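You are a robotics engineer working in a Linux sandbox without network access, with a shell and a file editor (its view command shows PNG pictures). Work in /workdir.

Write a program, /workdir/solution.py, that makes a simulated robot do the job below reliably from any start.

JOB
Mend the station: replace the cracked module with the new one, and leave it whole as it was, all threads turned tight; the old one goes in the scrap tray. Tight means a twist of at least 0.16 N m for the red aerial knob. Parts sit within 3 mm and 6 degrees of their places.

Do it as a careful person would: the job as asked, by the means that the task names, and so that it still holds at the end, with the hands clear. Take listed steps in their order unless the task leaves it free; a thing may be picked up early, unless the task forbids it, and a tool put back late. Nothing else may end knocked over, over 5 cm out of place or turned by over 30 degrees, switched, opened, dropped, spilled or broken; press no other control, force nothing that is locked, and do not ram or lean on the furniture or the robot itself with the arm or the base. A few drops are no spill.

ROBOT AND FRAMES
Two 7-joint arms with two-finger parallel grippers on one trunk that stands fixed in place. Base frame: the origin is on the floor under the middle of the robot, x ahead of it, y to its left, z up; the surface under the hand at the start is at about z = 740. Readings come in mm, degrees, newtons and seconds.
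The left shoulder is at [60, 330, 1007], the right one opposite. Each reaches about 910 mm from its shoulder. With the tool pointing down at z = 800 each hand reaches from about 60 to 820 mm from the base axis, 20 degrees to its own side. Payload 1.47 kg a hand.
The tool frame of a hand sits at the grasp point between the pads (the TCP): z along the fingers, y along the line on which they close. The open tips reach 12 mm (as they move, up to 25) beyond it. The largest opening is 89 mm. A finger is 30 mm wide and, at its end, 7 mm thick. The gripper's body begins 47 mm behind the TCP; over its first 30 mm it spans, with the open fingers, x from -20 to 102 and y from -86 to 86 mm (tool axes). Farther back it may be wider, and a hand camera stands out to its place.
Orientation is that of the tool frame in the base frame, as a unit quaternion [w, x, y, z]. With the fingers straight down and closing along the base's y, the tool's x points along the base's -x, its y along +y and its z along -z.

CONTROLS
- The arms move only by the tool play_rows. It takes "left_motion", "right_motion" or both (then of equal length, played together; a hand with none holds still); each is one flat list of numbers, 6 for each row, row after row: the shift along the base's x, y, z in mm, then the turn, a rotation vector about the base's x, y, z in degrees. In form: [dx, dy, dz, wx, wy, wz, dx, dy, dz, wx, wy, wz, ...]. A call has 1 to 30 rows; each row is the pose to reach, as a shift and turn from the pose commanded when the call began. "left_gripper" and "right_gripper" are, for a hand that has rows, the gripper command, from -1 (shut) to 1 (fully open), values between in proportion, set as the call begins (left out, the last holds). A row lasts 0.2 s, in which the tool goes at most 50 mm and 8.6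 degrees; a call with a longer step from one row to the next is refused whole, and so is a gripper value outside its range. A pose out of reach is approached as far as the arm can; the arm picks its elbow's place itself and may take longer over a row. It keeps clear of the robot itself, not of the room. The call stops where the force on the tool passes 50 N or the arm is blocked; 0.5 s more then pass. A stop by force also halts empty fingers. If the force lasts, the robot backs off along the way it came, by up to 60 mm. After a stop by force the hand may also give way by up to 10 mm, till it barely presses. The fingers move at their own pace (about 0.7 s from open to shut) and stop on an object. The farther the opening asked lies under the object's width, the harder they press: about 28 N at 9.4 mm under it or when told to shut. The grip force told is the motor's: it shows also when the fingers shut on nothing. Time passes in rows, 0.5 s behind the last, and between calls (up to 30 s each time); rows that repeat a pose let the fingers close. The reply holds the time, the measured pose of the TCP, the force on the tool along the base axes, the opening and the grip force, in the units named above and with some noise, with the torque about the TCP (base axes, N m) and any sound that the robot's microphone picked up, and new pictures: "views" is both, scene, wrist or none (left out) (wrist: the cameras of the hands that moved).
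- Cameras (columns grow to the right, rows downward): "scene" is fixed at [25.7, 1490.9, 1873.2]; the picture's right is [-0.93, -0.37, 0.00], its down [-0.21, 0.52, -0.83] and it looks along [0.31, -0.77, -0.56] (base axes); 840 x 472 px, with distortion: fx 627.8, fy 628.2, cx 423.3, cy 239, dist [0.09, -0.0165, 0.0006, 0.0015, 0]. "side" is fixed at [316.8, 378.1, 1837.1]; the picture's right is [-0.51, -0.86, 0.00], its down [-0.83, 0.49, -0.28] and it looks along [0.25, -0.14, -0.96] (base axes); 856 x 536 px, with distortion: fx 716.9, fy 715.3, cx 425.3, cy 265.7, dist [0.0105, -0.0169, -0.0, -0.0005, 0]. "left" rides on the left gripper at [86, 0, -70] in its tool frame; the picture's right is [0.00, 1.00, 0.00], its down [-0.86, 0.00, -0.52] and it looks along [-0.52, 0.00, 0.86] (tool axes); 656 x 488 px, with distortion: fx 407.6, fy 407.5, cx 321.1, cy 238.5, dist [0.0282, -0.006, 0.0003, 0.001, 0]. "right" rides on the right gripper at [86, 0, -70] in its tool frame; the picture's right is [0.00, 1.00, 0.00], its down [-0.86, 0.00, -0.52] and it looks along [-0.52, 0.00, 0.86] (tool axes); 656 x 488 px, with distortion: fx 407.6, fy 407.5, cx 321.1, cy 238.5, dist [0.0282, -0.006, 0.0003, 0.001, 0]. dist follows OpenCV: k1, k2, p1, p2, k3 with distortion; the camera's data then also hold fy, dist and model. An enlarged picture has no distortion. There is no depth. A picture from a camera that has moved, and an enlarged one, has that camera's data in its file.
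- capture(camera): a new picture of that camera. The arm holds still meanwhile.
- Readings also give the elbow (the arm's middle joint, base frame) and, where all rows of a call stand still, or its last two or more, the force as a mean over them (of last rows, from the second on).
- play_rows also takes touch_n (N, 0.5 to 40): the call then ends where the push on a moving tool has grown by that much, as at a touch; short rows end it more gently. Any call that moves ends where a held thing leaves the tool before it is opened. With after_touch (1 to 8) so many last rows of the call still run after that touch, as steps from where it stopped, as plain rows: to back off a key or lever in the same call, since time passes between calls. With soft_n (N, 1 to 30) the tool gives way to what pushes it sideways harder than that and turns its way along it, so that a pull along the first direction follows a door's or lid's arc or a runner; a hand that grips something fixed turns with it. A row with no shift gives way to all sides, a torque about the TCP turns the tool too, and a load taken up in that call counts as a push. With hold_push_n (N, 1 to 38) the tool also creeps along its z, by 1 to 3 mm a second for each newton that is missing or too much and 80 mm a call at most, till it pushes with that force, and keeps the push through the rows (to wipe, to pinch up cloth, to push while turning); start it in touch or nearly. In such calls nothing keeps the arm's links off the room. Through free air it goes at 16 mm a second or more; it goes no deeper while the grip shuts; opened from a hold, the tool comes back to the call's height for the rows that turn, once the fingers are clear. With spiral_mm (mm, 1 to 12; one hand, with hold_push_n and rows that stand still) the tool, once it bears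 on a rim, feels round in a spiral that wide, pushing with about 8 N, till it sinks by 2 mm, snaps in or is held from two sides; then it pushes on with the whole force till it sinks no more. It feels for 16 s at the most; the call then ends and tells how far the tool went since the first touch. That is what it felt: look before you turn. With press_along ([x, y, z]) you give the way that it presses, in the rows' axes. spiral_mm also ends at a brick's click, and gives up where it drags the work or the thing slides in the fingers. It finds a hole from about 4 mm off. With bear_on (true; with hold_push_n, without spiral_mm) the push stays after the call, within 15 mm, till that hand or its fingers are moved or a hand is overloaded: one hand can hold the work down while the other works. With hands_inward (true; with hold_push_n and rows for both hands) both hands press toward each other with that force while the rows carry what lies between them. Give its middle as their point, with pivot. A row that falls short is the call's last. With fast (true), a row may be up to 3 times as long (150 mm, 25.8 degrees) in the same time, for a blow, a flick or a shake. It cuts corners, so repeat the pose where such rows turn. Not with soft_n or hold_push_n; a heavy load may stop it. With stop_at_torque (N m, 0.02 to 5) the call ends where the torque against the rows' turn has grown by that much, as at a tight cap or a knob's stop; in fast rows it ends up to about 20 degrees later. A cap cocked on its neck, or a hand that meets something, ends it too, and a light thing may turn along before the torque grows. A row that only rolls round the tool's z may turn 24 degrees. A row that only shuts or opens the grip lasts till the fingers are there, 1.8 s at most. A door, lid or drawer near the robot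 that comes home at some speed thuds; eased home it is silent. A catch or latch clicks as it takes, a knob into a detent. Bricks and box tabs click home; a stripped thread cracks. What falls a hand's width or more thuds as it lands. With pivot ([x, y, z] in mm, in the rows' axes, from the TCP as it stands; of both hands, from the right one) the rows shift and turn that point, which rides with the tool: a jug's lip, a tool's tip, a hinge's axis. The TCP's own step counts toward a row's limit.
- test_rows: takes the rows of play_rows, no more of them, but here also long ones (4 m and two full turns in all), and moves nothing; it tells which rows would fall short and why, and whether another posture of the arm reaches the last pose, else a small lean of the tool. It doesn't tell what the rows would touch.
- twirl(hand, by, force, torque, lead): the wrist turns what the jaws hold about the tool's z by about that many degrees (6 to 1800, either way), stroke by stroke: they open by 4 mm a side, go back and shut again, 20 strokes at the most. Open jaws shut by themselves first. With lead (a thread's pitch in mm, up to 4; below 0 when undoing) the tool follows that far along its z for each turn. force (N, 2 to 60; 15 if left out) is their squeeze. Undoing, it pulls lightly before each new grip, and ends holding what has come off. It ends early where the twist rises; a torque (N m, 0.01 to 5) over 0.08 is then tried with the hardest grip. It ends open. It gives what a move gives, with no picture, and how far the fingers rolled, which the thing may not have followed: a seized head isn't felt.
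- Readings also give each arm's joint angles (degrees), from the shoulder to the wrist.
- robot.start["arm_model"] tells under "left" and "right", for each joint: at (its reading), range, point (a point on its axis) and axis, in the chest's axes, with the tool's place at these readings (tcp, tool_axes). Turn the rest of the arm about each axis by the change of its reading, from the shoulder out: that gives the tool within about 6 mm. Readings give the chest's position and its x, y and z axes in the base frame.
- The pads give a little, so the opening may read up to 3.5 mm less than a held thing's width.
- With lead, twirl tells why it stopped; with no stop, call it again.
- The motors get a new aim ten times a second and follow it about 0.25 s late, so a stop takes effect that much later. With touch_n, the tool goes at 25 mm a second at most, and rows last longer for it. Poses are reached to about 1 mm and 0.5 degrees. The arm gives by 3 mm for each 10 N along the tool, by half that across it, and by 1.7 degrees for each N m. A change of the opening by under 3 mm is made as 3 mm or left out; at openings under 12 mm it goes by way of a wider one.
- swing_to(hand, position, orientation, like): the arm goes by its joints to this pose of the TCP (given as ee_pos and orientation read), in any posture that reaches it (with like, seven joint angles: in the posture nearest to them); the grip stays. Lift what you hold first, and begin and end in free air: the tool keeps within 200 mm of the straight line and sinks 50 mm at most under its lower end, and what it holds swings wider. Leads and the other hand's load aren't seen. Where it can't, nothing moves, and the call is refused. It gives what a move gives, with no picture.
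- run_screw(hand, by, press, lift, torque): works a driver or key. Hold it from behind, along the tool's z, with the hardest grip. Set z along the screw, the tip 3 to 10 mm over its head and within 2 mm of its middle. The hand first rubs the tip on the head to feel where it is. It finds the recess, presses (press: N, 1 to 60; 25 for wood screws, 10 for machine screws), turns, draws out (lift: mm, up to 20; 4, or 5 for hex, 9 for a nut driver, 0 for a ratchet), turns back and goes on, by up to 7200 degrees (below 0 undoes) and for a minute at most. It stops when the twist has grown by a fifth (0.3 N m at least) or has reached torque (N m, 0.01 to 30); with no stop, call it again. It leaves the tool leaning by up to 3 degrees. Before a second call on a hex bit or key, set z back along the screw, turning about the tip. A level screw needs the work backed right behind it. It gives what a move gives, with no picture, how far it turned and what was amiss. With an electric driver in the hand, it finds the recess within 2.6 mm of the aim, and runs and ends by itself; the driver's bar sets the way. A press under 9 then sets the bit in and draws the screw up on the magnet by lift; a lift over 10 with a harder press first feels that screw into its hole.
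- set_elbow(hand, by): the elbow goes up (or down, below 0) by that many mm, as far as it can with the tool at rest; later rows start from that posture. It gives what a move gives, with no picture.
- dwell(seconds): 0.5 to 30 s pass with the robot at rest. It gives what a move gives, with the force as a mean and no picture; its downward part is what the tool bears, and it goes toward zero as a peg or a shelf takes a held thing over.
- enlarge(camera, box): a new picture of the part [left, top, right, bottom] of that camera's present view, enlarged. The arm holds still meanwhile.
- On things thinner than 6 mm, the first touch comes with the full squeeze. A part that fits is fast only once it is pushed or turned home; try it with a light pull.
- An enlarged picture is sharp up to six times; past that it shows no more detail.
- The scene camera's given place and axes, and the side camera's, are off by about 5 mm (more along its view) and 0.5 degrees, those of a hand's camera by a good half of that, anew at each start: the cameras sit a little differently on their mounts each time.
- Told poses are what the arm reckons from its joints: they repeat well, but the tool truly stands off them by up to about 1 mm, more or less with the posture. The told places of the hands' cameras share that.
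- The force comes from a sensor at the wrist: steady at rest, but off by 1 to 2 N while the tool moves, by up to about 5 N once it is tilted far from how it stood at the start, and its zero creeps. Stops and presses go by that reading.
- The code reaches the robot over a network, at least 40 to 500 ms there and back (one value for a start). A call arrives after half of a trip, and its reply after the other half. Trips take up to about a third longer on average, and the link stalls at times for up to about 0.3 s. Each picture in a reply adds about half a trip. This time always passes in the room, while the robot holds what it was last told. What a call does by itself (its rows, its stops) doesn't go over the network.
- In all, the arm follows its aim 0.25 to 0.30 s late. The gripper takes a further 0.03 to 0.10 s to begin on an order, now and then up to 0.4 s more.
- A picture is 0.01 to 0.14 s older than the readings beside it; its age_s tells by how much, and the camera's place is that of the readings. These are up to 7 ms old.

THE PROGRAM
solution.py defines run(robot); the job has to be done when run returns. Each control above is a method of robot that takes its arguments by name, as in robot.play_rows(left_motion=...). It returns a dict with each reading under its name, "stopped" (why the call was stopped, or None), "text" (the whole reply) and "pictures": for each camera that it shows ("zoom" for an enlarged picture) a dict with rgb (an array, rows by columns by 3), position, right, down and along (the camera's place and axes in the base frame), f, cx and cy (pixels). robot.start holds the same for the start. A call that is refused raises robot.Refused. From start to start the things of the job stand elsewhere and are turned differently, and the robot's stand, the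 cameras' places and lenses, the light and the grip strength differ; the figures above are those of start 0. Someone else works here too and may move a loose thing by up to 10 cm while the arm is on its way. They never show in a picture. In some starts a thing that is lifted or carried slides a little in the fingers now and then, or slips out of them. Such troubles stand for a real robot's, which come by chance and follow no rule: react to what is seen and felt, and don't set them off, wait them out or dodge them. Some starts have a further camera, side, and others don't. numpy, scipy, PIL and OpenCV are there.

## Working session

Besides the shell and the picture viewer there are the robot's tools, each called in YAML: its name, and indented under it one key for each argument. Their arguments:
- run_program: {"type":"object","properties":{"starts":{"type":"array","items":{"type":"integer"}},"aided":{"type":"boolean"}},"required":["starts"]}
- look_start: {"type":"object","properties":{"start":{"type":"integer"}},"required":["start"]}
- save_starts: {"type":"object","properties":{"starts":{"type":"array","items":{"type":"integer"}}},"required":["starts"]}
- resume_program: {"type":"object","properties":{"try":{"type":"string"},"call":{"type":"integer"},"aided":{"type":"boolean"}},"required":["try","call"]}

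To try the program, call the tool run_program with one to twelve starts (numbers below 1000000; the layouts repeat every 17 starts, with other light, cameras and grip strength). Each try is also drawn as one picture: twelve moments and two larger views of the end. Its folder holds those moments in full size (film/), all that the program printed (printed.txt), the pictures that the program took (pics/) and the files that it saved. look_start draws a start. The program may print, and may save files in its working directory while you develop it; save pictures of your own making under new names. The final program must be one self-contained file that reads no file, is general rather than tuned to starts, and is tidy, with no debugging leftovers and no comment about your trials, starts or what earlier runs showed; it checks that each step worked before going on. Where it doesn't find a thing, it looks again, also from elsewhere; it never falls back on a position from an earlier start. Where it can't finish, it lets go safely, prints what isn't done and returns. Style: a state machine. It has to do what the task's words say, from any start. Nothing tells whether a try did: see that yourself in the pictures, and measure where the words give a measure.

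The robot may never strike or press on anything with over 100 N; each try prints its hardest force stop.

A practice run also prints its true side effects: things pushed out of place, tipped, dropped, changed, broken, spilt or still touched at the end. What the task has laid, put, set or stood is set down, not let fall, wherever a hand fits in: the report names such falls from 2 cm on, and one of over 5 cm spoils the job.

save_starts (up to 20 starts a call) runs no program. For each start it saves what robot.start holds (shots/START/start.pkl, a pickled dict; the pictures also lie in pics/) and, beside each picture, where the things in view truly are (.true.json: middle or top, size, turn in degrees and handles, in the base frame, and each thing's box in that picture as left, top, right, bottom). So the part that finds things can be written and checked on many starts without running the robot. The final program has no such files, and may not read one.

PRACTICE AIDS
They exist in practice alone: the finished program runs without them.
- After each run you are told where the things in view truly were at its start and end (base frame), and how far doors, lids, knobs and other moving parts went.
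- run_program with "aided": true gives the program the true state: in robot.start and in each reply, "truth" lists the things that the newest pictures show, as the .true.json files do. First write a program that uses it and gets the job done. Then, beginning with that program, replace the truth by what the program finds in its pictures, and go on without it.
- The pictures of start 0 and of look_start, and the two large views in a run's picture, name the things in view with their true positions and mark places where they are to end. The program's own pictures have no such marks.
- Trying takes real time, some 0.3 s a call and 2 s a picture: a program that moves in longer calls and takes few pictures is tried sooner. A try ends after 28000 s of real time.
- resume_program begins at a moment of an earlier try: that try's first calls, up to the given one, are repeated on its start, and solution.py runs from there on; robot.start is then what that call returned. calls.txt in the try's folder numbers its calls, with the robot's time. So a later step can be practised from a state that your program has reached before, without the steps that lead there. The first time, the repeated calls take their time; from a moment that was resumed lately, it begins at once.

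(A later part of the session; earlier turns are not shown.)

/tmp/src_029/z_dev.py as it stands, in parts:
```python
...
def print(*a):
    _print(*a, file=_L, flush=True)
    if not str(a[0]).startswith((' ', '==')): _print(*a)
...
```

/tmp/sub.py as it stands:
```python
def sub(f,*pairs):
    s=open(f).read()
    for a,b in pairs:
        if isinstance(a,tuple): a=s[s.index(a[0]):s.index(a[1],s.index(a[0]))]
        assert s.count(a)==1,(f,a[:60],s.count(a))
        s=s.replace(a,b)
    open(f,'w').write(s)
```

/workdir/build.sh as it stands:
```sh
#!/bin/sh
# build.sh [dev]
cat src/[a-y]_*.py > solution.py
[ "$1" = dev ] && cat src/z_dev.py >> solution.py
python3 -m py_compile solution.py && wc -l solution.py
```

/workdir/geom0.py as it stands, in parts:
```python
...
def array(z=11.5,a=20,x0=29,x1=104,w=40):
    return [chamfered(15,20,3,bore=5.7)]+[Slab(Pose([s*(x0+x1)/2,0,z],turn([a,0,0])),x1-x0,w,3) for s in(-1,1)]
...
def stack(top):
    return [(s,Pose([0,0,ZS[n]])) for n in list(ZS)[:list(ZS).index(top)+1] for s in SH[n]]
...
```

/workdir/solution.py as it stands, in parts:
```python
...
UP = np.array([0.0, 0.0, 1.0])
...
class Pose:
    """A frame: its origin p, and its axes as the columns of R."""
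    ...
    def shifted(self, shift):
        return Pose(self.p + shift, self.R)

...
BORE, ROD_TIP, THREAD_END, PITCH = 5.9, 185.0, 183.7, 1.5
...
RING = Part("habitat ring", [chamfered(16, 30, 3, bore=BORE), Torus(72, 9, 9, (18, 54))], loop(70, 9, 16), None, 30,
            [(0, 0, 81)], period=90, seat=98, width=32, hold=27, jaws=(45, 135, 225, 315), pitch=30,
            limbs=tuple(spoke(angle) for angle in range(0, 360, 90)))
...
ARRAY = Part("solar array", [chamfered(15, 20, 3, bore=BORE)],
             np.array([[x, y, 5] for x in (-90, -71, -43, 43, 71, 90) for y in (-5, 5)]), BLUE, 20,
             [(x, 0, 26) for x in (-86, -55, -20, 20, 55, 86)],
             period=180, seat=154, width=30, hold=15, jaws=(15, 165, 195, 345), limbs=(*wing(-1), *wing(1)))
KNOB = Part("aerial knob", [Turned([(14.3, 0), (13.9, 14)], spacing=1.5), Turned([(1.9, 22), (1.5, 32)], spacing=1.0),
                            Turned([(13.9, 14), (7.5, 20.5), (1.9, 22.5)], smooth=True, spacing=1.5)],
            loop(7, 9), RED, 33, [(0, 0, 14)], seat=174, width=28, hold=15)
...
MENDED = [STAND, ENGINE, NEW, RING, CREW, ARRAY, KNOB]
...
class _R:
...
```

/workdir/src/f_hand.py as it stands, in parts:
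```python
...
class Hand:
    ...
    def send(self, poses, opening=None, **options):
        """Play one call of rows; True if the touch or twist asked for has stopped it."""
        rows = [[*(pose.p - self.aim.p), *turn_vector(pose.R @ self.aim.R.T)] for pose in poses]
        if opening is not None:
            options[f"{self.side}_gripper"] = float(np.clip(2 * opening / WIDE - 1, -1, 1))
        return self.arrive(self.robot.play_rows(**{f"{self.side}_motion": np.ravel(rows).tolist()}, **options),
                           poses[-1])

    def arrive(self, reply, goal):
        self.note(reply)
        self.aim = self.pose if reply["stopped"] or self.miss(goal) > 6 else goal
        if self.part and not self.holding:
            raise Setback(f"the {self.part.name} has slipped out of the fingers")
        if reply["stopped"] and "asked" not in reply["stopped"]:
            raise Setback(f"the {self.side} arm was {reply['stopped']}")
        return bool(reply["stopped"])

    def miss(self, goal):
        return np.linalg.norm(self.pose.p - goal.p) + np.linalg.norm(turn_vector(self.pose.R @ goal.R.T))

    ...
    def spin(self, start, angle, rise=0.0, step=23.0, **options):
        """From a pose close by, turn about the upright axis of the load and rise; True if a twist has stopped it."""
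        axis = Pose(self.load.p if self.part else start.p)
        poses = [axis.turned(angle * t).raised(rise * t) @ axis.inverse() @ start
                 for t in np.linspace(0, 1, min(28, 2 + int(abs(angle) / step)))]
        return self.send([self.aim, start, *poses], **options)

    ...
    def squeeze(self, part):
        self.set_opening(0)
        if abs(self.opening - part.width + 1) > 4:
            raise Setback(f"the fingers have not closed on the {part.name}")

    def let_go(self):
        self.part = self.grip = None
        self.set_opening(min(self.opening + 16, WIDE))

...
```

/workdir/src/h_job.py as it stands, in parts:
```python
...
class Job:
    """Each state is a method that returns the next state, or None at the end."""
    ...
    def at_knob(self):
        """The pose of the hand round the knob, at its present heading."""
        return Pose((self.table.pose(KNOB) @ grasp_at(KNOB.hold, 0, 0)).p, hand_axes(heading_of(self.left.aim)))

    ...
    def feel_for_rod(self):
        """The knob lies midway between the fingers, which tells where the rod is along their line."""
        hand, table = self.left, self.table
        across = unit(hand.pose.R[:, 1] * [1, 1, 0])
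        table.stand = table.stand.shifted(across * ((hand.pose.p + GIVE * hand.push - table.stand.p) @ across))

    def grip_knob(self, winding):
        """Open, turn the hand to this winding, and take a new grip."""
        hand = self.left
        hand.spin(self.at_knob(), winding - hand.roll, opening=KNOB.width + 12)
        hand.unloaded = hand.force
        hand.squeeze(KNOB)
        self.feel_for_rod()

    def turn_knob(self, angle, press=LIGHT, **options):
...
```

```bash
cd /workdir; ls runs | tail -20; cat runs/039_start111/log.txt | cut -c1-220 | head -120
```

```text
031_start100
031_start101
031_start102
031_start103
031_start104
031_start105
031_start106
031_start107
031_start108
031_start109
031_start110
031_start111
032_start111
033_start111
034_start111
035_start111
036_start111
037_start111
038_start111
039_start111
  #1 l2  @709.8 212.8 955.4 e 0.0 -0.1 0.5 h5 J[-11, 46, 40, 59, -28, 81, -152] s36 w42.4 P -1.9 -2.7 2.2 T-0.01  
== turn_home aerial knob t=687 call 1
  #2 l17  @707.5 205.0 959.5 e 0.0 -2.5 2.1 h-53 J[15, 41, -8, 59, 6, 79, 135] s32 w40.0 P 0.9 -1.8 2.5 T-0.04  
      stand [710.0, 213.0, 841.0] y-64 l0 knob [709.0, 213.0, 946.0] y-34 l0 est [707.5 207.5]
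  #3 l2  @708.2 206.2 961.6 e 0.7 -1.3 4.2 h-52 J[15, 41, -9, 58, 5, 80, 135] s31 w27.6 P 0.3 1.3 1.7 T-0.02  
      stand [708.0, 212.0, 842.0] y-64 l2 knob [705.0, 211.0, 947.0] y-34 l2 est [707.5 207.5]
  #4 l17 stop_0.08 @707.2 208.1 959.6 e -0.2 0.7 5.9 h-124 J[9, 41, 1, 59, -1, 79, 67] s32 w27.2 P -3.0 0.4 0.0 T0.03 stopped in row 8 (left hand): the torque grew by the amount asked; the commanded pose is now the measu
      stand [710.0, 213.0, 840.0] y-64 l0 knob [710.0, 213.0, 945.0] y-107 l0 est [707.43 207.45]
== tighten aerial knob t=697 call 4
  #5 l4  @706.9 207.8 957.3 e 0.3 -0.2 0.2 h-124 J[9, 41, 2, 59, -1, 79, 67] s33 w39.3 P -3.1 -0.8 -0.3 T-0.01  
      stand [710.0, 213.0, 840.0] y-64 l0 knob [710.0, 213.0, 945.0] y-107 l0 est [706.63 207.99]
  #6 l2  @706.7 208.1 957.3 e 0.1 0.1 0.2 h-124 J[9, 41, 2, 59, -1, 79, 67] s33 w27.2 P -0.9 0.7 0.3 T0.03  
      stand [710.0, 213.0, 840.0] y-64 l0 knob [710.0, 213.0, 945.0] y-107 l0 est [706.63 207.99]
  #7 l30 stop_0.27 @707.0 210.0 958.5 e 0.5 1.9 5.7 h158 J[2, 41, 14, 60, -9, 78, -6] s36 w27.2 P -1.7 4.2 6.8 T0.04  
      stand [712.0, 211.0, 842.0] y-64 l2 knob [713.0, 208.0, 946.0] y174 l2 est [706.48 208.09]
  #8 l4  @706.8 208.3 950.7 e -0.6 -2.1 -6.1 h165 J[2, 41, 13, 60, -8, 78, 0] s35 w39.3 P -0.2 -0.3 -0.3 T0.0  
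      stand [710.0, 213.0, 840.0] y-64 l0 knob [710.0, 213.0, 945.0] y171 l0 est [707.4  210.37]
  #9 l2  @708.3 212.6 952.3 e 1.5 4.3 1.6 h165 J[2, 41, 13, 60, -8, 78, 0] s35 w27.6 P 1.3 4.5 1.6 T0.0  
      stand [710.0, 213.0, 841.0] y-64 l0 knob [710.0, 212.0, 945.0] y172 l0 est [707.4  210.37]
  #10 l30 stop_0.27 @709.3 213.5 952.5 e 1.1 0.1 0.1 h61 J[-6, 43, 29, 60, -20, 79, -100] s36 w27.6 P 2.8 1.6 -2.4 T0.02  
      stand [709.0, 212.0, 841.0] y-65 l1 knob [708.0, 211.0, 945.0] y68 l1 est [708.2  213.35]
  #11 l8  @708.9 212.8 956.6 e -0.3 0.0 0.2 h161 J[3, 42, 11, 59, -8, 79, -5] s32 w39.6 P 0.1 0.5 0.3 T-0.01  
      stand [711.0, 213.0, 840.0] y-65 l0 knob [711.0, 213.0, 944.0] y67 l0 est [709.19 212.8 ]
  #12 l2  @709.0 213.1 956.6 e -0.2 0.3 0.2 h161 J[3, 42, 11, 59, -8, 79, -5] s32 w27.9 P 0.2 0.5 0.3 T0.0  
      stand [711.0, 213.0, 840.0] y-65 l0 knob [711.0, 213.0, 944.0] y67 l0 est [709.19 212.8 ]
  #13 l30 stop_0.21 @711.3 213.3 956.1 e 2.0 0.2 4.3 h31 J[-8, 45, 34, 59, -24, 81, -128] s34 w27.9 P 4.3 0.7 4.1 T0.02  
      stand [710.0, 213.0, 841.0] y-65 l0 knob [710.0, 212.0, 944.0] y-63 l0 est [709.29 213.08]
  #14 l9  @709.8 212.0 956.7 e -0.0 -0.2 0.9 h159 J[3, 41, 12, 59, -8, 79, -7] s33 w40.0 P -0.1 -0.2 0.1 T-0.02  
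      stand [711.0, 213.0, 840.0] y-65 l0 knob [711.0, 213.0, 944.0] y-63 l0 est [709.85 212.15]
  #15 l2  @710.0 212.7 956.4 e 0.2 0.5 0.6 h159 J[3, 42, 12, 59, -8, 79, -7] s32 w27.2 P 1.1 1.7 0.0 T0.0  
      stand [711.0, 213.0, 840.0] y-65 l0 knob [710.0, 213.0, 944.0] y-63 l0 est [709.85 212.15]
  #16 l30 stop_0.19 @710.7 212.6 955.7 e 0.5 -0.4 4.5 h3 J[-9, 46, 36, 58, -25, 81, -155] s34 w27.2 P 1.9 1.3 3.8 T-0.01  
      stand [711.0, 213.0, 840.0] y-65 l0 knob [710.0, 213.0, 943.0] y140 l0 est [710.16 212.96]
== turn_home aerial knob t=752 call 16
  #17 l17  @710.6 213.3 955.3 e 0.4 0.5 0.1 h-51 J[18, 42, -15, 59, 10, 79, 134] s33 w39.6 P -0.1 -0.1 -0.2 T0.0  
      stand [711.0, 213.0, 840.0] y-65 l0 knob [711.0, 213.0, 943.0] y140 l0 est [710.17 212.76]
  #18 l2  @710.3 212.9 955.6 e 0.1 0.1 0.4 h-52 J[18, 42, -15, 59, 10, 79, 133] s33 w27.2 P -0.8 -0.3 0.0 T-0.03  
      stand [711.0, 213.0, 840.0] y-65 l0 knob [711.0, 213.0, 943.0] y140 l0 est [710.17 212.76]
  #19 l17 stop_0.08 @710.1 212.8 954.4 e -0.1 0.0 3.0 h4 J[-9, 45, 36, 59, -25, 81, -154] s34 w27.2 P -1.2 0.3 4.0 T0.02  
      stand [711.0, 213.0, 840.0] y-65 l0 knob [711.0, 213.0, 942.0] y-163 l0 est [710.22 212.8 ]
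  #20 l17  @710.4 213.1 954.6 e 0.2 0.2 0.7 h-52 J[18, 42, -15, 59, 10, 79, 133] s34 w39.6 P 0.1 0.2 -0.2 T-0.01  
      stand [711.0, 213.0, 840.0] y-65 l0 knob [711.0, 213.0, 942.0] y-163 l0 est [710.22 212.86]
  #21 l2  @710.4 212.8 954.8 e 0.2 -0.1 0.9 h-52 J[18, 42, -15, 59, 10, 79, 133] s33 w27.6 P 1.1 0.0 0.1 T-0.02  
      stand [711.0, 213.0, 840.0] y-65 l0 knob [711.0, 213.0, 942.0] y-163 l0 est [710.22 212.86]
  #22 l17 stop_0.08 @710.4 212.6 953.9 e -0.0 -0.4 3.8 h3 J[-9, 46, 35, 59, -25, 81, -155] s34 w27.6 P -0.1 0.8 4.5 T0.02  
      stand [711.0, 213.0, 840.0] y-65 l0 knob [711.0, 213.0, 941.0] y-107 l0 est [710.4  213.01]
  #23 l17  @710.2 212.4 953.2 e -0.2 -0.3 0.6 h-51 J[19, 42, -15, 59, 11, 79, 133] s33 w39.6 P -0.1 -0.1 0.3 T-0.01  
      stand [711.0, 213.0, 840.0] y-65 l0 knob [711.0, 213.0, 941.0] y-107 l0 est [710.42 212.72]
  #24 l2  @710.4 212.7 953.3 e -0.0 -0.0 0.7 h-51 J[18, 42, -15, 59, 11, 79, 133] s33 w27.9 P 0.6 0.4 0.1 T-0.01  
      stand [711.0, 213.0, 840.0] y-65 l0 knob [711.0, 213.0, 941.0] y-107 l0 est [710.42 212.72]
  #25 l17 stop_0.08 @710.5 212.6 952.2 e 0.0 -0.2 3.3 h4 J[-9, 45, 35, 59, -25, 81, -154] s34 w27.9 P -0.1 0.9 4.2 T0.01  
      stand [711.0, 213.0, 840.0] y-65 l0 knob [711.0, 213.0, 940.0] y-52 l0 est [710.48 212.77]
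  #26 l17  @710.8 213.2 951.8 e 0.3 0.5 0.4 h-51 J[19, 42, -16, 59, 11, 79, 133] s34 w40.0 P -0.1 0.4 0.1 T0.01  
      stand [711.0, 213.0, 840.0] y-65 l0 knob [711.0, 213.0, 940.0] y-52 l0 est [710.48 212.73]
  #27 l2  @710.7 212.7 951.8 e 0.2 -0.0 0.4 h-51 J[19, 42, -15, 59, 10, 79, 133] s33 w27.9 P -1.2 -0.9 0.1 T0.0  
      stand [711.0, 213.0, 840.0] y-65 l0 knob [711.0, 213.0, 940.0] y-52 l0 est [710.48 212.73]
  #28 l29 stop_0.08 @710.5 212.4 950.6 e 0.1 -0.3 3.0 h4 J[-9, 46, 36, 59, -25, 81, -154] s34 w27.9 P -0.7 0.1 4.3 T0.02  
      stand [711.0, 213.0, 840.0] y-65 l0 knob [711.0, 213.0, 939.0] y3 l0 est [710.42 212.69]
  #29 l17  @710.4 212.1 950.2 e -0.0 -0.3 0.1 h-52 J[19, 42, -15, 59, 10, 78, 133] s34 w40.0 P -0.1 -0.4 -0.1 T0.0  
      stand [711.0, 213.0, 840.0] y-65 l0 knob [711.0, 213.0, 939.0] y3 l0 est [710.44 212.42]
  #30 l2  @710.7 212.3 950.2 e 0.3 -0.1 0.1 h-52 J[18, 42, -15, 59, 10, 78, 133] s34 w27.9 P 1.4 0.3 -0.1 T0.0  
      stand [711.0, 213.0, 840.0] y-65 l0 knob [711.0, 213.0, 939.0] y3 l0 est [710.44 212.42]
  #31 l29 stop_0.08 @710.7 212.7 949.4 e 0.0 0.1 2.9 h49 J[-5, 44, 28, 59, -20, 80, -111] s34 w27.6 P 1.0 1.2 0.5 T-0.04 stopped in row 27 (left hand): the torque grew by the amount asked; the commanded pose is now the m
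      stand [711.0, 213.0, 840.0] y-65 l0 knob [711.0, 213.0, 938.0] y104 l0 est [710.69 212.62]
== tighten aerial knob t=827 call 31
  #32 l8  @710.5 213.2 948.9 e -0.2 0.5 -0.1 h160 J[4, 41, 9, 60, -6, 78, -6] s35 w40.0 P 0.0 0.1 0.1 T-0.01  
      stand [711.0, 213.0, 840.0] y-65 l0 knob [711.0, 213.0, 938.0] y104 l0 est [710.65 212.65]
  #33 l2  @710.3 212.6 949.0 e -0.4 -0.1 -0.0 h160 J[4, 41, 9, 60, -6, 78, -6] s35 w27.9 P -0.2 -0.7 0.0 T0.0  
      stand [711.0, 213.0, 840.0] y-65 l0 knob [711.0, 213.0, 938.0] y104 l0 est [710.65 212.65]
  #34 l30 stop_0.27 @710.7 212.1 948.6 e 0.1 -0.3 3.6 h128 J[1, 42, 14, 60, -10, 78, -36] s36 w27.2 P 0.5 -0.3 0.4 T-0.11 stopped in row 15 (left hand): the torque grew by the amount asked; the commanded pose is now the 
      stand [711.0, 213.0, 840.0] y-65 l0 knob [711.0, 213.0, 938.0] y83 l0 est [710.56 212.39]
The knob is turned to 0.27 N m
  #35 l2  @710.7 212.1 948.6 e 0.0 0.0 0.0 h129 J[1, 42, 14, 60, -10, 78, -36] s36 w43.2 P 0.1 0.0 0.2 T-0.01  
```

```bash
cd /workdir; grep -h -o "\['.*" runs/0[0-3]*/log.txt | sed -E 's/[0-9.-]+/N/g' | cut -c1-260 | sort | uniq -c | sort -rn | head -30; grep -rh "commanded pose" runs/*/printed.txt runs/*/log.txt | sed -E 's/.*(stopped in row|row [0-9])/\1/; s/[0-9.-]+/N/g' | cut -c1-250 | sort | uniq -c | sort -rn | head
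```

```text
     30 ['w N (row N: the arm would meet the other arm; short by N mm and N degrees)']
     18 ['left hand out of reach, approached as far as the arm can: row N (row N: joint N at its end (N is at the should']
     16 ['left hand out of reach, approached as far as the arm can: row N (row N: the arm is stretched; short by N mm ']
     14 ['left hand out of reach, approached as far as the arm can: row N (row N: the arm is stretched; short by N m']
      7 ['left hand out of reach, approached as far as the arm can: row N (row N: joint N at its end (N is at the shou']
      5 ['left hand out of reach, approached as far as the arm can: row N (row N: joint N, N at its end (N is at the s']
      2 ['left hand out of reach, approached as far as the arm can: row N (row N: joint N, N at its end (N is at the sho']
     78 row N (left hand): the torque grew by the amount asked; the commanded pose is now the measured one 
      8 row N (left hand): the force on the tool changed by as much as was asked; the commanded pose now lies on the row's line, as far along as the tool got"]
      1 row N (right hand): the arm was blocked (forearm on something outside); the commanded pose is now the measured one
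      1 row N (left hand): the held thing left the tool; the commanded pose is now the measured one 
```

```bash
cd /workdir; python3 - <<'E'
import re,glob
import numpy as np
# rows with big miss not stopped, and the following row
n=0
for f in sorted(glob.glob('runs/0[23]*/log.txt')):
    L=[l for l in open(f) if l.startswith('  #')]
    for i,l in enumerate(L[:-1]):
        m=re.search(r' e (\S+) (\S+) (\S+) ',l)
        if m and 'TOUCH' not in l and 'stopped' not in l:
            e=np.array(m.groups(),float)
            if np.linalg.norm(e)>5:
                n+=1
                if n<40: print(f[5:17],l[:260].rstrip()); print('      next',L[i+1][:150].rstrip())
print(n)
E
```

```text
025_start1/l   #108 l30  @607.3 325.6 1004.5 e 21.4 40.1 -0.5 h-157 j17 s1 w89.0 P 1.4 0.9 0.6 T0.0  ['left hand out of reach, approached as far as the arm can: row 21 (row 21: the arm is stretched; short by 2.0 m']
      next   #109 l10  @602.8 321.8 1003.6 e 16.9 36.3 -1.4 h-163 j11 s1 w89.0 P 1.5 0.6 0.8 T-0.01  ['left hand out of reach, approached as far as the arm can:
025_start1/l   #109 l10  @602.8 321.8 1003.6 e 16.9 36.3 -1.4 h-163 j11 s1 w89.0 P 1.5 0.6 0.8 T-0.01  ['left hand out of reach, approached as far as the arm can: row 2 (row 2: the arm is stretched; short by 4.0 mm ']
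      next   #110 l3  @590.5 322.0 1004.8 e -0.3 0.0 -0.2 h-163 j5 s11 w89.0 P 1.6 0.6 0.7 T-0.02
025_start1/l   #134 l30  @561.2 -134.8 1003.8 e -9.4 -114.8 -1.2 h45 j-87 s0 w89.0 P 0.4 0.1 0.3 T-0.03  ['left hand out of reach, approached as far as the arm can: row 8 (row 8: the arm is stretched; short by 4.0 mm ']
      next   #135 l23  @560.6 -133.8 1004.8 e -10.0 -113.8 -0.2 h46 j-87 s1 w89.0 P 0.7 0.0 0.2 T-0.02  ['left hand out of reach, approached as far as the arm ca
025_start1/l   #135 l23  @560.6 -133.8 1004.8 e -10.0 -113.8 -0.2 h46 j-87 s1 w89.0 P 0.7 0.0 0.2 T-0.02  ['left hand out of reach, approached as far as the arm can: row 1 (row 1: the arm is stretched; short by 5.0 mm ']
      next   #136 l3  @552.0 -126.3 1004.2 e 0.2 -0.7 -0.8 h46 j-83 s11 w89.0 P 0.4 0.0 0.3 T-0.02
025_start1/l   #175 l12  @564.9 -15.6 1004.2 e -5.3 0.4 -0.8 h112 j-35 s0 w89.0 P 0.6 0.4 -0.5 T0.03  ['left hand out of reach, approached as far as the arm can: row 1 (row 1: the arm is stretched; short by 2.0 mm ']
      next   #176 l3  @554.5 -9.2 1005.0 e -0.5 -0.4 0.0 h112 j-34 s11 w89.0 P 0.4 0.2 -0.6 T0.01
025_start1/l   #185 l12  @565.7 -15.6 1003.5 e -4.9 0.4 -1.5 h110 j-36 s1 w89.0 P 0.2 0.3 -0.2 T0.02  ['left hand out of reach, approached as far as the arm can: row 1 (row 1: the arm is stretched; short by 1.0 mm ']
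      next   #186 l3  @555.7 -8.3 1005.4 e -0.1 0.5 0.4 h110 j-36 s12 w89.0 P 0.5 0.3 -0.1 T0.03
025_start3/l   #115 l12  @618.3 -85.7 1005.0 e -4.5 30.0 137.9 h-110 j118 s25 w44.8 P -0.1 -0.2 -0.3 T0.01  ['left hand out of reach, approached as far as the arm can: row 8 (row 8: joint 1 at its end (1 is at the should']
      next   #116 l8  @622.6 -113.1 875.2 e -0.2 2.6 8.1 h-110 j119 s37 w44.8 P 0.0 0.0 0.0 T0.02  ['left hand out of reach, approached as far as the arm can: ro
025_start3/l   #116 l8  @622.6 -113.1 875.2 e -0.2 2.6 8.1 h-110 j119 s37 w44.8 P 0.0 0.0 0.0 T0.02  ['left hand out of reach, approached as far as the arm can: row 8 (row 8: joint 1 at its end (1 is at the should']
      next   #117 l30  @623.6 -111.5 889.5 e 174.6 43.5 -115.5 h-110 j119 s35 w44.8 P -0.3 -0.2 0.0 T0.04  ['left hand out of reach, approached as far as the arm
025_start3/l   #117 l30  @623.6 -111.5 889.5 e 174.6 43.5 -115.5 h-110 j119 s35 w44.8 P -0.3 -0.2 0.0 T0.04  ['left hand out of reach, approached as far as the arm can: row 1 (row 1: joint 1 at its end (1 is at the should']
      next   #118 l23  @574.8 -123.1 923.3 e 125.8 31.9 -81.7 h-62 j175 s151 w44.8 P 1.0 -0.4 -0.1 T-0.06  ['left hand out of reach, approached as far as the arm
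025_start3/l   #118 l23  @574.8 -123.1 923.3 e 125.8 31.9 -81.7 h-62 j175 s151 w44.8 P 1.0 -0.4 -0.1 T-0.06  ['left hand out of reach, approached as far as the arm can: row 7 (row 7: joint 1, 7 at its end (1 is at the sho']
      next   #119 l30  @539.4 -131.7 1004.7 e 81.2 19.7 -0.3 h-121 j117 s43 w44.8 P 0.3 -0.2 0.1 T0.0  ['left hand out of reach, approached as far as the arm can
025_start3/l   #119 l30  @539.4 -131.7 1004.7 e 81.2 19.7 -0.3 h-121 j117 s43 w44.8 P 0.3 -0.2 0.1 T0.0  ['left hand out of reach, approached as far as the arm can: row 12 (row 12: joint 1 at its end (1 is at the shou']
      next   #120 l19  @538.7 -130.8 1004.9 e 80.5 20.6 -0.1 h-122 j117 s43 w44.8 P -0.1 -0.2 -0.1 T0.02  ['left hand out of reach, approached as far as the arm
025_start3/l   #120 l19  @538.7 -130.8 1004.9 e 80.5 20.6 -0.1 h-122 j117 s43 w44.8 P -0.1 -0.2 -0.1 T0.02  ['left hand out of reach, approached as far as the arm can: row 1 (row 1: joint 1 at its end (1 is at the should']
      next   #121 l30  @538.8 -130.8 1004.8 e 124.0 31.0 -0.2 h-122 j117 s42 w44.8 P -0.4 -0.2 0.0 T0.04  ['left hand out of reach, approached as far as the arm
025_start3/l   #121 l30  @538.8 -130.8 1004.8 e 124.0 31.0 -0.2 h-122 j117 s42 w44.8 P -0.4 -0.2 0.0 T0.04  ['left hand out of reach, approached as far as the arm can: row 2 (row 2: joint 1 at its end (1 is at the should']
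      next   #122 l20  @486.1 -141.5 1005.4 e 71.3 20.3 0.4 h-59 j176 s187 w44.8 P 0.3 -0.6 -0.3 T-0.01  ['left hand out of reach, approached as far as the arm c
025_start3/l   #122 l20  @486.1 -141.5 1005.4 e 71.3 20.3 0.4 h-59 j176 s187 w44.8 P 0.3 -0.6 -0.3 T-0.01  ['left hand out of reach, approached as far as the arm can: row 9 (row 9: joint 1, 7 at its end (1 is at the sho']
      next   #123 l30  @463.8 -146.8 1005.6 e 43.1 12.9 0.5 h-135 j110 s59 w44.8 P -0.2 0.2 0.1 T0.05  ['left hand out of reach, approached as far as the arm can
025_start3/l   #123 l30  @463.8 -146.8 1005.6 e 43.1 12.9 0.5 h-135 j110 s59 w44.8 P -0.2 0.2 0.1 T0.05  ['left hand out of reach, approached as far as the arm can: row 12 (row 12: joint 1 at its end (1 is at the shou']
      next   #124 l19  @464.1 -146.3 1005.5 e 43.4 13.4 0.4 h-136 j110 s57 w44.8 P -0.4 -0.1 0.3 T0.04  ['left hand out of reach, approached as far as the arm ca
025_start3/l   #124 l19  @464.1 -146.3 1005.5 e 43.4 13.4 0.4 h-136 j110 s57 w44.8 P -0.4 -0.1 0.3 T0.04  ['left hand out of reach, approached as far as the arm can: row 1 (row 1: joint 1 at its end (1 is at the should']
      next   #125 l30  @465.1 -145.8 1005.7 e 66.9 19.8 0.6 h-136 j110 s57 w44.8 P -0.2 -0.1 0.1 T0.02  ['left hand out of reach, approached as far as the arm ca
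025_start3/l   #125 l30  @465.1 -145.8 1005.7 e 66.9 19.8 0.6 h-136 j110 s57 w44.8 P -0.2 -0.1 0.1 T0.02  ['left hand out of reach, approached as far as the arm can: row 2 (row 2: joint 1 at its end (1 is at the should']
      next   #126 l20  @430.3 -154.4 1005.8 e 32.1 11.2 0.7 h-61 j175 s213 w44.8 P 0.3 -0.8 -0.4 T0.0  ['left hand out of reach, approached as far as the arm can
025_start3/l   #126 l20  @430.3 -154.4 1005.8 e 32.1 11.2 0.7 h-61 j175 s213 w44.8 P 0.3 -0.8 -0.4 T0.0  ['left hand out of reach, approached as far as the arm can: row 11 (row 11: joint 1, 7 at its end (1 is at the s']
      next   #127 l30  @421.2 -157.7 1005.7 e 18.7 6.1 0.4 h-141 j108 s70 w44.8 P -0.9 0.5 0.5 T0.1  ['left hand out of reach, approached as far as the arm can:
025_start3/l   #127 l30  @421.2 -157.7 1005.7 e 18.7 6.1 0.4 h-141 j108 s70 w44.8 P -0.9 0.5 0.5 T0.1  ['left hand out of reach, approached as far as the arm can: row 13 (row 13: joint 1 at its end (1 is at the shou']
      next   #128 l18  @421.3 -157.6 1005.5 e 18.8 6.2 0.2 h-141 j109 s71 w44.8 P -0.4 -0.2 0.2 T0.04  ['left hand out of reach, approached as far as the arm can
025_start3/l   #128 l18  @421.3 -157.6 1005.5 e 18.8 6.2 0.2 h-141 j109 s71 w44.8 P -0.4 -0.2 0.2 T0.04  ['left hand out of reach, approached as far as the arm can: row 1 (row 1: joint 1 at its end (1 is at the should']
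      next   #129 l30  @421.3 -157.6 1005.5 e 30.3 11.0 0.5 h-141 j109 s71 w44.8 P -0.3 0.0 0.1 T0.05  ['left hand out of reach, approached as far as the arm can
025_start3/l   #129 l30  @421.3 -157.6 1005.5 e 30.3 11.0 0.5 h-141 j109 s71 w44.8 P -0.3 0.0 0.1 T0.05  ['left hand out of reach, approached as far as the arm can: row 2 (row 2: joint 1 at its end (1 is at the should']
      next   #130 l20  @405.0 -162.6 1005.8 e 14.0 6.0 0.8 h-62 j176 s219 w44.8 P 0.5 -0.5 -0.1 T-0.03  ['left hand out of reach, approached as far as the arm ca
025_start3/l   #130 l20  @405.0 -162.6 1005.8 e 14.0 6.0 0.8 h-62 j176 s219 w44.8 P 0.5 -0.5 -0.1 T-0.03  ['left hand out of reach, approached as far as the arm can: row 11 (row 11: joint 1, 7 at its end (1 is at the s']
      next   #131 l30  @401.0 -163.7 1005.1 e 6.7 2.7 -0.2 h-142 j110 s78 w44.8 P -0.6 0.1 0.2 T0.05  ['left hand out of reach, approached as far as the arm can:
025_start3/l   #131 l30  @401.0 -163.7 1005.1 e 6.7 2.7 -0.2 h-142 j110 s78 w44.8 P -0.6 0.1 0.2 T0.05  ['left hand out of reach, approached as far as the arm can: row 13 (row 13: joint 1 at its end (1 is at the shou']
      next   #132 l18  @401.3 -163.7 1006.0 e 7.0 2.7 0.7 h-142 j110 s78 w44.8 P -0.3 -0.1 0.0 T0.03  ['left hand out of reach, approached as far as the arm can:
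025_start3/l   #132 l18  @401.3 -163.7 1006.0 e 7.0 2.7 0.7 h-142 j110 s78 w44.8 P -0.3 -0.1 0.0 T0.03  ['left hand out of reach, approached as far as the arm can: row 1 (row 1: joint 1 at its end (1 is at the should']
      next   #133 l30  @401.3 -163.7 1005.9 e 11.6 5.2 0.8 h-142 j110 s78 w44.8 P -0.4 -0.1 -0.1 T0.04  ['left hand out of reach, approached as far as the arm ca
025_start3/l   #133 l30  @401.3 -163.7 1005.9 e 11.6 5.2 0.8 h-142 j110 s78 w44.8 P -0.4 -0.1 -0.1 T0.04  ['left hand out of reach, approached as far as the arm can: row 2 (row 2: joint 1 at its end (1 is at the should']
      next   #134 l20  @394.7 -164.9 1006.4 e 5.0 4.0 1.3 h-62 j175 s222 w44.8 P 0.5 -0.5 -0.3 T-0.03  ['left hand out of reach, approached as far as the arm can
025_start3/l   #134 l20  @394.7 -164.9 1006.4 e 5.0 4.0 1.3 h-62 j175 s222 w44.8 P 0.5 -0.5 -0.3 T-0.03  ['left hand out of reach, approached as far as the arm can: row 12 (row 12: joint 1, 7 at its end (1 is at the s']
      next   #135 l30  @393.1 -165.8 1005.0 e 2.1 1.3 -0.5 h-143 j111 s80 w44.8 P -0.7 -0.1 0.2 T0.06  ['left hand out of reach, approached as far as the arm can
025_start3/l   #137 l30  @395.3 -164.3 1006.0 e 6.0 4.6 1.0 h-143 j111 s80 w44.8 P -0.6 0.1 0.2 T0.07  ['left hand out of reach, approached as far as the arm can: row 2 (row 2: joint 1 at its end (1 is at the should']
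      next   #138 l20  @391.6 -164.5 1006.0 e 2.3 4.4 1.0 h-62 j175 s226 w44.8 P 0.3 -0.6 -0.3 T-0.01  ['left hand out of reach, approached as far as the arm can
025_start3/l   #138 l20  @391.6 -164.5 1006.0 e 2.3 4.4 1.0 h-62 j175 s226 w44.8 P 0.3 -0.6 -0.3 T-0.01  ['left hand out of reach, approached as far as the arm can: row 12 (row 12: joint 1, 7 at its end (1 is at the s']
      next   #139 l30  @390.6 -166.1 1005.3 e 0.7 0.9 -0.0 h-144 j110 s80 w44.8 P -0.7 0.1 -0.1 T0.05  ['left hand out of reach, approached as far as the arm can
025_start3/l   #150 l9  @390.8 -165.0 1012.8 e 1.1 0.8 -57.2 h-144 j108 s79 w60.8 P -0.5 0.0 0.4 T0.06  ['left hand out of reach, approached as far as the arm can: row 7 (row 7: joint 1 at its end (1 is at the should']
      next   #151 l3  @391.8 -164.4 1018.1 e 2.1 1.4 -51.9 h-143 j109 s78 w60.8 P -0.4 -0.2 0.3 T0.03  ['left hand out of reach, approached as far as the arm can
028_start11/   #349 l17  @615.3 127.2 958.1 e 1.1 -3.8 3.4 h-37 J[42, 26, -28, 86, 12, 69, 155] s99 w27.6 P 0.7 -3.9 2.9 T-0.01
      next   #350 l17  @614.4 131.3 957.9 e 0.2 0.3 0.7 h18 J[7, 24, 15, 87, -6, 69, -138] s99 w40.0 P 0.4 0.1 -0.2 T0.01
029_start24/   #168 l2  @440.3 -176.7 1055.0 e 37.0 40.1 0.0 h21 J[80, 29, -22, 72, -24, 76, -92] s62 w44.5 P 1.3 -0.2 -0.5 T0.12  ['w 1 (row 1: the arm would meet the other arm; short by 12.0 mm and 1.0 degrees)']
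      next   #169 l3  @438.4 -178.8 1054.8 e 35.1 38.0 -0.2 h21 J[80, 29, -22, 72, -24, 76, -92] s62 w44.5 P 0.4 -0.5 -0.4 T0.1  ['w 1 (row 1: the arm would meet
029_start24/   #169 l3  @438.4 -178.8 1054.8 e 35.1 38.0 -0.2 h21 J[80, 29, -22, 72, -24, 76, -92] s62 w44.5 P 0.4 -0.5 -0.4 T0.1  ['w 1 (row 1: the arm would meet the other arm; short by 18.0 mm and 2.0 degrees)']
      next   #169 swing l @[ 438 -178 1054] m52.1 J[80, 29, -22, 72, -24, 76, -92] w44.5
029_start24/   #170 l2  @438.5 -178.8 1054.7 e 35.0 38.6 -0.3 h21 J[80, 29, -22, 72, -24, 76, -92] s62 w44.5 P 0.5 -0.5 -0.6 T0.11  ['w 1 (row 1: the arm would meet the other arm; short by 26.0 mm and 0.0 degrees)']
      next   #171 l3  @438.5 -178.8 1054.8 e 35.0 38.6 -0.2 h21 J[80, 29, -22, 72, -24, 76, -92] s62 w44.5 P 0.7 -0.3 -0.3 T0.1  ['w 1 (row 1: the arm would meet
029_start24/   #171 l3  @438.5 -178.8 1054.8 e 35.0 38.6 -0.2 h21 J[80, 29, -22, 72, -24, 76, -92] s62 w44.5 P 0.7 -0.3 -0.3 T0.1  ['w 1 (row 1: the arm would meet the other arm; short by 17.0 mm and 0.0 degrees)']
      next   #171 swing l @[ 438 -178 1054] m52.2 J[80, 29, -22, 72, -24, 76, -92] w44.5
029_start24/   #172 l2  @438.5 -178.8 1054.7 e 35.0 38.6 -0.3 h21 J[80, 29, -22, 72, -24, 76, -92] s62 w44.5 P 0.5 -0.4 -0.5 T0.1  ['w 1 (row 1: the arm would meet the other arm; short by 26.0 mm and 0.0 degrees)']
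      next   #173 l3  @438.5 -178.8 1054.7 e 35.0 38.6 -0.3 h21 J[80, 29, -22, 72, -24, 76, -92] s62 w44.5 P 0.5 -0.4 -0.3 T0.11  ['w 1 (row 1: the arm would mee
029_start24/   #173 l3  @438.5 -178.8 1054.7 e 35.0 38.6 -0.3 h21 J[80, 29, -22, 72, -24, 76, -92] s62 w44.5 P 0.5 -0.4 -0.3 T0.11  ['w 1 (row 1: the arm would meet the other arm; short by 17.0 mm and 0.0 degrees)']
      next   #173 swing l @[ 438 -178 1054] m52.2 J[80, 29, -22, 72, -24, 76, -92] w44.5
029_start24/   #174 l2  @438.5 -178.8 1054.7 e 35.0 38.6 -0.3 h21 J[80, 29, -22, 72, -24, 76, -92] s62 w44.5 P 0.5 -0.4 -0.5 T0.1  ['w 1 (row 1: the arm would meet the other arm; short by 26.0 mm and 0.0 degrees)']
      next   #175 l3  @438.5 -178.8 1054.7 e 35.0 38.6 -0.3 h21 J[80, 29, -22, 72, -24, 76, -92] s62 w44.5 P 0.5 -0.4 -0.5 T0.11  ['w 1 (row 1: the arm would mee
029_start24/   #175 l3  @438.5 -178.8 1054.7 e 35.0 38.6 -0.3 h21 J[80, 29, -22, 72, -24, 76, -92] s62 w44.5 P 0.5 -0.4 -0.5 T0.11  ['w 1 (row 1: the arm would meet the other arm; short by 17.0 mm and 0.0 degrees)']
      next   #175 swing l @[ 438 -178 1054] m52.2 J[80, 29, -22, 72, -24, 76, -92] w44.5
029_start24/   #176 l2  @438.5 -178.8 1054.7 e 35.0 38.6 -0.3 h21 J[80, 29, -22, 72, -24, 76, -92] s62 w44.5 P 0.6 -0.4 -0.3 T0.11  ['w 1 (row 1: the arm would meet the other arm; short by 26.0 mm and 0.0 degrees)']
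      next   #177 l3  @438.5 -178.8 1054.7 e 35.0 38.6 -0.3 h21 J[80, 29, -22, 72, -24, 76, -92] s62 w44.5 P 0.4 -0.4 -0.4 T0.09  ['w 1 (row 1: the arm would mee
63
```

```bash
cd /workdir; cat /tmp/sub.py; python3 - <<'E'
exec(open('/tmp/sub.py').read())
sub('src/f_hand.py',
('''        self.aim = self.pose if reply["stopped"] or self.miss(goal) > 6 else goal
''','''        cut_short = reply["stopped"] or "out of reach" in reply["text"] or self.miss(goal) > 15
        self.aim = self.pose if cut_short else goal
'''))
sub('src/h_job.py',
('''        """Open, turn the hand to this winding, and take a new grip."""
        hand = self.left
        hand.spin(self.at_knob(), winding - hand.roll, opening=KNOB.width + 12)
        hand.unloaded = hand.force
        hand.squeeze(KNOB)
        self.feel_for_rod()
''','''        """Open, turn the hand to this winding, take a new grip, and give way till the stand is not pulled aslant."""
        hand = self.left
        hand.spin(self.at_knob(), winding - hand.roll, opening=KNOB.width + 22)
        hand.unloaded = hand.force
        hand.squeeze(KNOB)
        way = hand.aim.R[:, 1] * np.sign(hand.push @ hand.aim.R[:, 1])
        for _ in range(8):
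            if hand.push @ way > 1.1:
                hand.send([hand.aim.shifted(0.8 * way)] * 3)
        self.feel_for_rod()
'''))
E
cat > x_knob3.py <<'E'

def run(robot):
    global J
    J=Job(_R(robot)); t=J.table; h=J.left
    t.stack={p:Pose(p.seat*UP) for p in MENDED[:-1]}; t.home_yaw={RING:0,ARRAY:0}
    t.stack[KNOB]=Pose((THREAD_END-1.27)*UP); h.let_go(); J.part=KNOB; J.unsure=set()
    for err in ((-3,-5),(5,-2),(0,0),(-4,3)):
        t.stand=Pose([710.3+err[0],212.8+err[1],748]); print('== ERR',err)
        for w in (60,150):
            J.grip_knob(w)
            T={t['name']:t for t in J.robot.r.capture(camera='scene')['truth'] if 'centre' in t}
            print('     ',' '.join(f"{n.split()[-1]} {T[n]['centre']} y{T[n]['yaw']:.0f} l{T[n].get('tilt')}" for n in ('station stand','red aerial knob') if n in T),'est',J.table.stand.p[:2])
E
./build.sh dev; cat x_knob3.py >> solution.py
```

```text
def sub(f,*pairs):
    s=open(f).read()
    for a,b in pairs:
        if isinstance(a,tuple): a=s[s.index(a[0]):s.index(a[1],s.index(a[0]))]
        assert s.count(a)==1,(f,a[:60],s.count(a))
        s=s.replace(a,b)
    open(f,'w').write(s)
1809 solution.py
```

resume_program:
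  try: "031_start111"
  call: 277
  aided: true

```text
start 111: the program ran to its end; ended at 797 s after 67 calls; force stops 0; side effects: st knob is still touched; picture: runs/040_start111/film.png
truly, at the start (base frame, mm): station stand middle [709.0, 210.0, 840.0], turned -60.0 degrees; engine module middle [709.0, 210.0, 795.0], turned -60.0 degrees; new module middle [491.0, 62.0, 760.0], turned 45.0 degrees; habitat ring middle [709.0, 210.0, 860.0], turned -60.0 degrees; crew module middle [709.0, 210.0, 889.0], turned -60.0 degrees; solar array middle [709.0, 210.0, 912.0], turned -60.0 degrees; red aerial knob middle [709.0, 210.0, 938.0], turned -60.0 degrees; cracked module middle [709.0, 210.0, 826.0], turned -60.0 degrees; scrap tray top [634.0, -82.0, 752.0], turned -94.0 degrees; scrap tray middle [634.0, -82.0, 761.0], turned -94.0 degrees
truly, at the end (base frame, mm): station stand middle [710.0, 212.0, 840.0], turned -65.0 degrees; engine module middle [710.0, 212.0, 795.0], turned -65.0 degrees; new module middle [710.0, 212.0, 826.0], turned 40.0 degrees; habitat ring middle [710.0, 212.0, 859.0], turned -65.0 degrees; crew module middle [710.0, 212.0, 889.0], turned -65.0 degrees; solar array middle [710.0, 212.0, 912.0], turned -65.0 degrees; red aerial knob middle [710.0, 212.0, 945.0], turned 167.0 degrees; cracked module middle [638.0, -79.0, 772.0], turned -65.0 degrees; scrap tray top [634.0, -82.0, 752.0], turned -94.0 degrees; station board middle [687.0, 205.0, 744.0], turned -94.0 degrees; station leaflet middle [987.0, 203.0, 873.0], turned -89.0 degrees; scrap tray middle [634.0, -82.0, 761.0], turned -94.0 degrees
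```

```bash
cd /workdir; sed -E 's/J\[[^]]*\] s[0-9]+ //' runs/040_start111/log.txt | cut -c1-130
```

```text
  #1 l2  @709.8 212.8 955.4 e 0.0 -0.1 0.5 h5 w42.4 P -1.9 -2.7 2.2 T-0.01  
== ERR (-3, -5)
  #2 l13  @706.8 204.2 959.1 e -0.5 -3.6 1.7 h-143 w50.4 P -2.4 -3.0 2.3 T-0.01  
  #3 l2  @706.0 205.9 959.8 e -1.3 -1.9 2.4 h-143 w27.2 P -1.7 2.5 0.4 T-0.01  
  #4 l3  @705.8 206.1 959.7 e -1.0 -2.3 2.3 h-143 w27.2 P -0.7 2.8 0.2 T-0.01  
  #5 l3  @705.5 206.7 959.3 e -0.8 -2.4 1.9 h-143 w27.2 P -0.7 2.9 0.1 T-0.02  
  #6 l3  @705.4 207.2 959.2 e -0.5 -2.5 1.8 h-143 w27.2 P -0.6 2.8 0.0 T-0.01  
  #7 l3  @704.8 208.2 958.8 e -0.6 -2.2 1.4 h-143 w27.2 P 0.8 2.9 0.0 T0.0  
  #8 l3  @704.8 208.3 958.8 e -0.1 -2.7 1.4 h-143 w27.2 P 0.6 3.2 0.2 T0.01  
  #9 l3  @704.5 208.6 958.7 e 0.1 -3.0 1.3 h-143 w27.2 P 2.3 2.2 0.0 T0.0  
      stand [710.0, 213.0, 841.0] y-64 l0 knob [710.0, 213.0, 945.0] y171 l0 est [705.87 209.7 ]
  #10 l8  @704.8 205.6 959.3 e -1.1 -4.1 1.9 h-42 w50.4 P 0.2 0.5 0.2 T0.0  
  #11 l2  @706.6 210.0 961.4 e 0.7 0.3 4.0 h-42 w27.9 P 1.7 4.4 2.3 T-0.02  
  #12 l3  @706.6 210.0 961.4 e 0.2 -0.3 4.0 h-42 w27.9 P 1.9 3.8 2.2 T-0.01  
  #13 l3  @706.9 210.2 961.4 e -0.0 -0.7 4.0 h-42 w27.9 P 1.9 2.7 1.9 T0.0  
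  #14 l3  @707.3 210.2 961.3 e -0.2 -1.3 3.9 h-42 w27.9 P 2.2 2.6 2.1 T0.01  
  #15 l3  @708.0 210.7 960.8 e -0.0 -1.4 3.4 h-42 w27.9 P 2.3 1.7 2.1 T0.01  
  #16 l3  @708.5 211.0 960.7 e -0.0 -1.7 3.3 h-42 w27.9 P 2.1 1.9 1.8 T0.0  
  #17 l3  @708.9 211.1 960.8 e -0.2 -2.2 3.4 h-42 w27.9 P 2.0 1.7 1.7 T0.0  
  #18 l3  @709.7 211.5 960.7 e 0.1 -2.4 3.3 h-42 w27.9 P 2.4 1.1 1.7 T0.0  
  #19 l3  @709.8 211.5 960.6 e -0.3 -3.0 3.2 h-42 w27.9 P 2.7 1.1 1.7 T-0.01  
      stand [709.0, 212.0, 841.0] y-64 l0 knob [709.0, 212.0, 945.0] y170 l0 est [708.78 212.94]
== ERR (5, -2)
  #20 l7  @714.0 206.7 959.0 e -1.3 -4.1 1.6 h-127 w50.1 P -0.5 0.1 -0.3 T-0.01  
  #21 l2  @713.9 207.7 960.1 e -1.4 -3.1 2.7 h-127 w27.9 P -3.6 1.3 2.4 T0.0  
  #22 l3  @712.9 208.0 959.9 e -1.8 -3.3 2.5 h-127 w27.9 P -3.4 1.2 2.1 T0.01  
  #23 l3  @712.6 208.5 959.9 e -1.4 -3.3 2.5 h-127 w27.9 P -2.9 0.9 1.8 T-0.01  
  #24 l3  @712.4 209.0 959.7 e -1.0 -3.2 2.3 h-127 w27.9 P -2.9 0.8 1.6 T0.0  
  #25 l3  @711.6 209.5 959.4 e -1.1 -3.2 2.0 h-127 w27.9 P -2.5 1.0 0.9 T0.01  
  #26 l3  @711.3 209.9 959.3 e -0.8 -3.3 1.9 h-127 w27.9 P -0.2 1.9 0.2 T0.01  
  #27 l3  @711.3 210.5 959.4 e -0.2 -3.2 2.0 h-127 w27.9 P 0.5 1.9 0.0 T0.01  
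      stand [711.0, 212.0, 841.0] y-64 l1 knob [711.0, 211.0, 945.0] y169 l1 est [712.81 212.68]
  #28 l7  @712.0 208.9 959.3 e -0.8 -3.8 1.9 h-41 w50.1 P 0.5 -0.4 0.3 T-0.01  
  #29 l2  @712.5 209.9 959.3 e -0.3 -2.8 1.9 h-41 w27.9 P 2.3 1.3 -0.2 T0.0  
  #30 l3  @713.0 210.2 959.2 e -0.3 -3.1 1.8 h-42 w27.9 P 2.3 0.7 0.0 T0.0  
  #31 l3  @713.2 210.1 959.3 e -0.7 -3.8 1.9 h-42 w27.9 P 2.1 0.9 0.2 T-0.02  
  #32 l3  @713.4 210.3 959.3 e -1.0 -4.2 1.9 h-42 w27.9 P 0.0 -1.2 -0.1 T0.01  
      stand [710.0, 213.0, 840.0] y-64 l0 knob [710.0, 213.0, 945.0] y168 l0 est [711.8  211.54]
== ERR (0, 0)
  #33 l7  @708.9 208.7 959.5 e -1.4 -4.1 2.1 h-127 w50.1 P -0.4 0.1 -0.2 T-0.01  
  #34 l2  @708.4 209.6 959.5 e -1.9 -3.2 2.1 h-127 w27.6 P -2.1 1.6 0.3 T-0.01  
  #35 l3  @708.4 209.6 959.5 e -1.3 -3.7 2.1 h-127 w27.6 P -2.1 1.6 0.3 T-0.01  
  #36 l3  @708.3 209.7 959.5 e -0.7 -4.1 2.1 h-127 w27.6 P 0.0 0.5 0.0 T0.01  
      stand [710.0, 213.0, 840.0] y-64 l0 knob [710.0, 213.0, 945.0] y168 l0 est [710.45 212.69]
  #37 l7  @709.4 208.8 958.8 e -1.1 -3.9 1.4 h-41 w50.1 P 0.1 0.0 -0.2 T0.0  
  #38 l2  @710.6 211.0 959.8 e 0.1 -1.7 2.4 h-41 w27.9 P 1.9 1.6 0.6 T0.0  
  #39 l3  @710.7 211.1 959.8 e -0.3 -2.2 2.4 h-41 w27.9 P 2.5 1.7 1.3 T0.0  
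  #40 l3  @711.3 211.5 959.6 e -0.2 -2.4 2.2 h-41 w27.9 P 2.8 1.6 0.5 T0.0  
  #41 l3  @711.8 211.7 959.5 e -0.2 -2.8 2.1 h-41 w27.9 P 1.8 1.5 1.7 T0.01  
  #42 l3  @711.8 211.4 959.7 e -0.8 -3.7 2.3 h-41 w27.9 P 1.0 0.8 -0.1 T0.01  
  #43 l3  @711.8 211.4 959.7 e -1.3 -4.3 2.3 h-41 w27.9 P 1.0 0.6 -0.3 T0.01  
  #44 l3  @711.8 211.4 959.7 e -1.8 -4.9 2.3 h-41 w27.9 P -1.0 -1.7 -0.1 T0.02  
      stand [710.0, 213.0, 840.0] y-64 l0 knob [710.0, 213.0, 945.0] y168 l0 est [710.21 212.41]
== ERR (-4, 3)
  #45 l7  @705.1 211.9 958.9 e -1.2 -3.9 1.5 h-127 w50.1 P 0.1 0.1 0.1 T0.0  
  #46 l2  @705.6 211.3 960.3 e -0.7 -4.5 2.9 h-126 w27.6 P 3.7 -1.3 1.1 T-0.02  
  #47 l3  @706.1 211.0 960.1 e -0.8 -4.3 2.7 h-126 w27.6 P 3.5 -1.0 -0.1 T-0.01  
  #48 l3  @707.3 210.2 959.8 e -0.3 -4.7 2.4 h-126 w27.6 P 3.3 -1.1 -0.2 T-0.03  
  #49 l3  @707.4 209.8 959.7 e -0.8 -4.6 2.3 h-126 w27.6 P 2.8 -1.8 0.3 T-0.01  
  #50 l3  @707.7 209.6 959.5 e -1.2 -4.3 2.1 h-126 w27.6 P 0.7 -2.4 -0.2 T-0.01  
  #51 l3  @707.8 209.3 959.5 e -1.7 -4.1 2.1 h-126 w27.6 P 1.8 -1.6 0.0 T-0.03  
  #52 l3  @707.9 209.3 959.5 e -2.3 -3.7 2.1 h-126 w27.6 P -2.9 0.1 0.8 T-0.02  
      stand [710.0, 212.0, 840.0] y-65 l0 knob [710.0, 212.0, 945.0] y167 l0 est [710.15 212.98]
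  #53 l7  @709.0 209.4 959.1 e -1.2 -3.6 1.7 h-41 w49.7 P -0.2 0.2 -0.3 T-0.02  
  #54 l2  @709.8 211.1 959.7 e -0.4 -1.9 2.3 h-41 w27.9 P 2.6 1.3 0.3 T-0.01  
  #55 l3  @709.9 211.1 959.6 e -0.8 -2.5 2.2 h-41 w27.9 P 2.3 1.6 1.3 T-0.02  
  #56 l3  @710.2 211.3 959.6 e -1.0 -2.9 2.2 h-41 w27.9 P 2.3 1.1 0.6 T-0.01  
  #57 l3  @710.7 211.3 959.2 e -1.0 -3.5 1.8 h-41 w27.9 P 2.3 1.0 0.9 T0.02  
  #58 l3  @711.1 211.4 959.1 e -1.2 -4.0 1.7 h-41 w27.9 P 2.3 0.5 0.5 T0.02  
  #59 l3  @711.1 211.5 959.1 e -1.7 -4.5 1.7 h-41 w27.9 P -0.3 -1.8 0.4 T0.01  
      stand [710.0, 212.0, 840.0] y-65 l0 knob [710.0, 212.0, 945.0] y166 l0 est [709.68 212.45]
```

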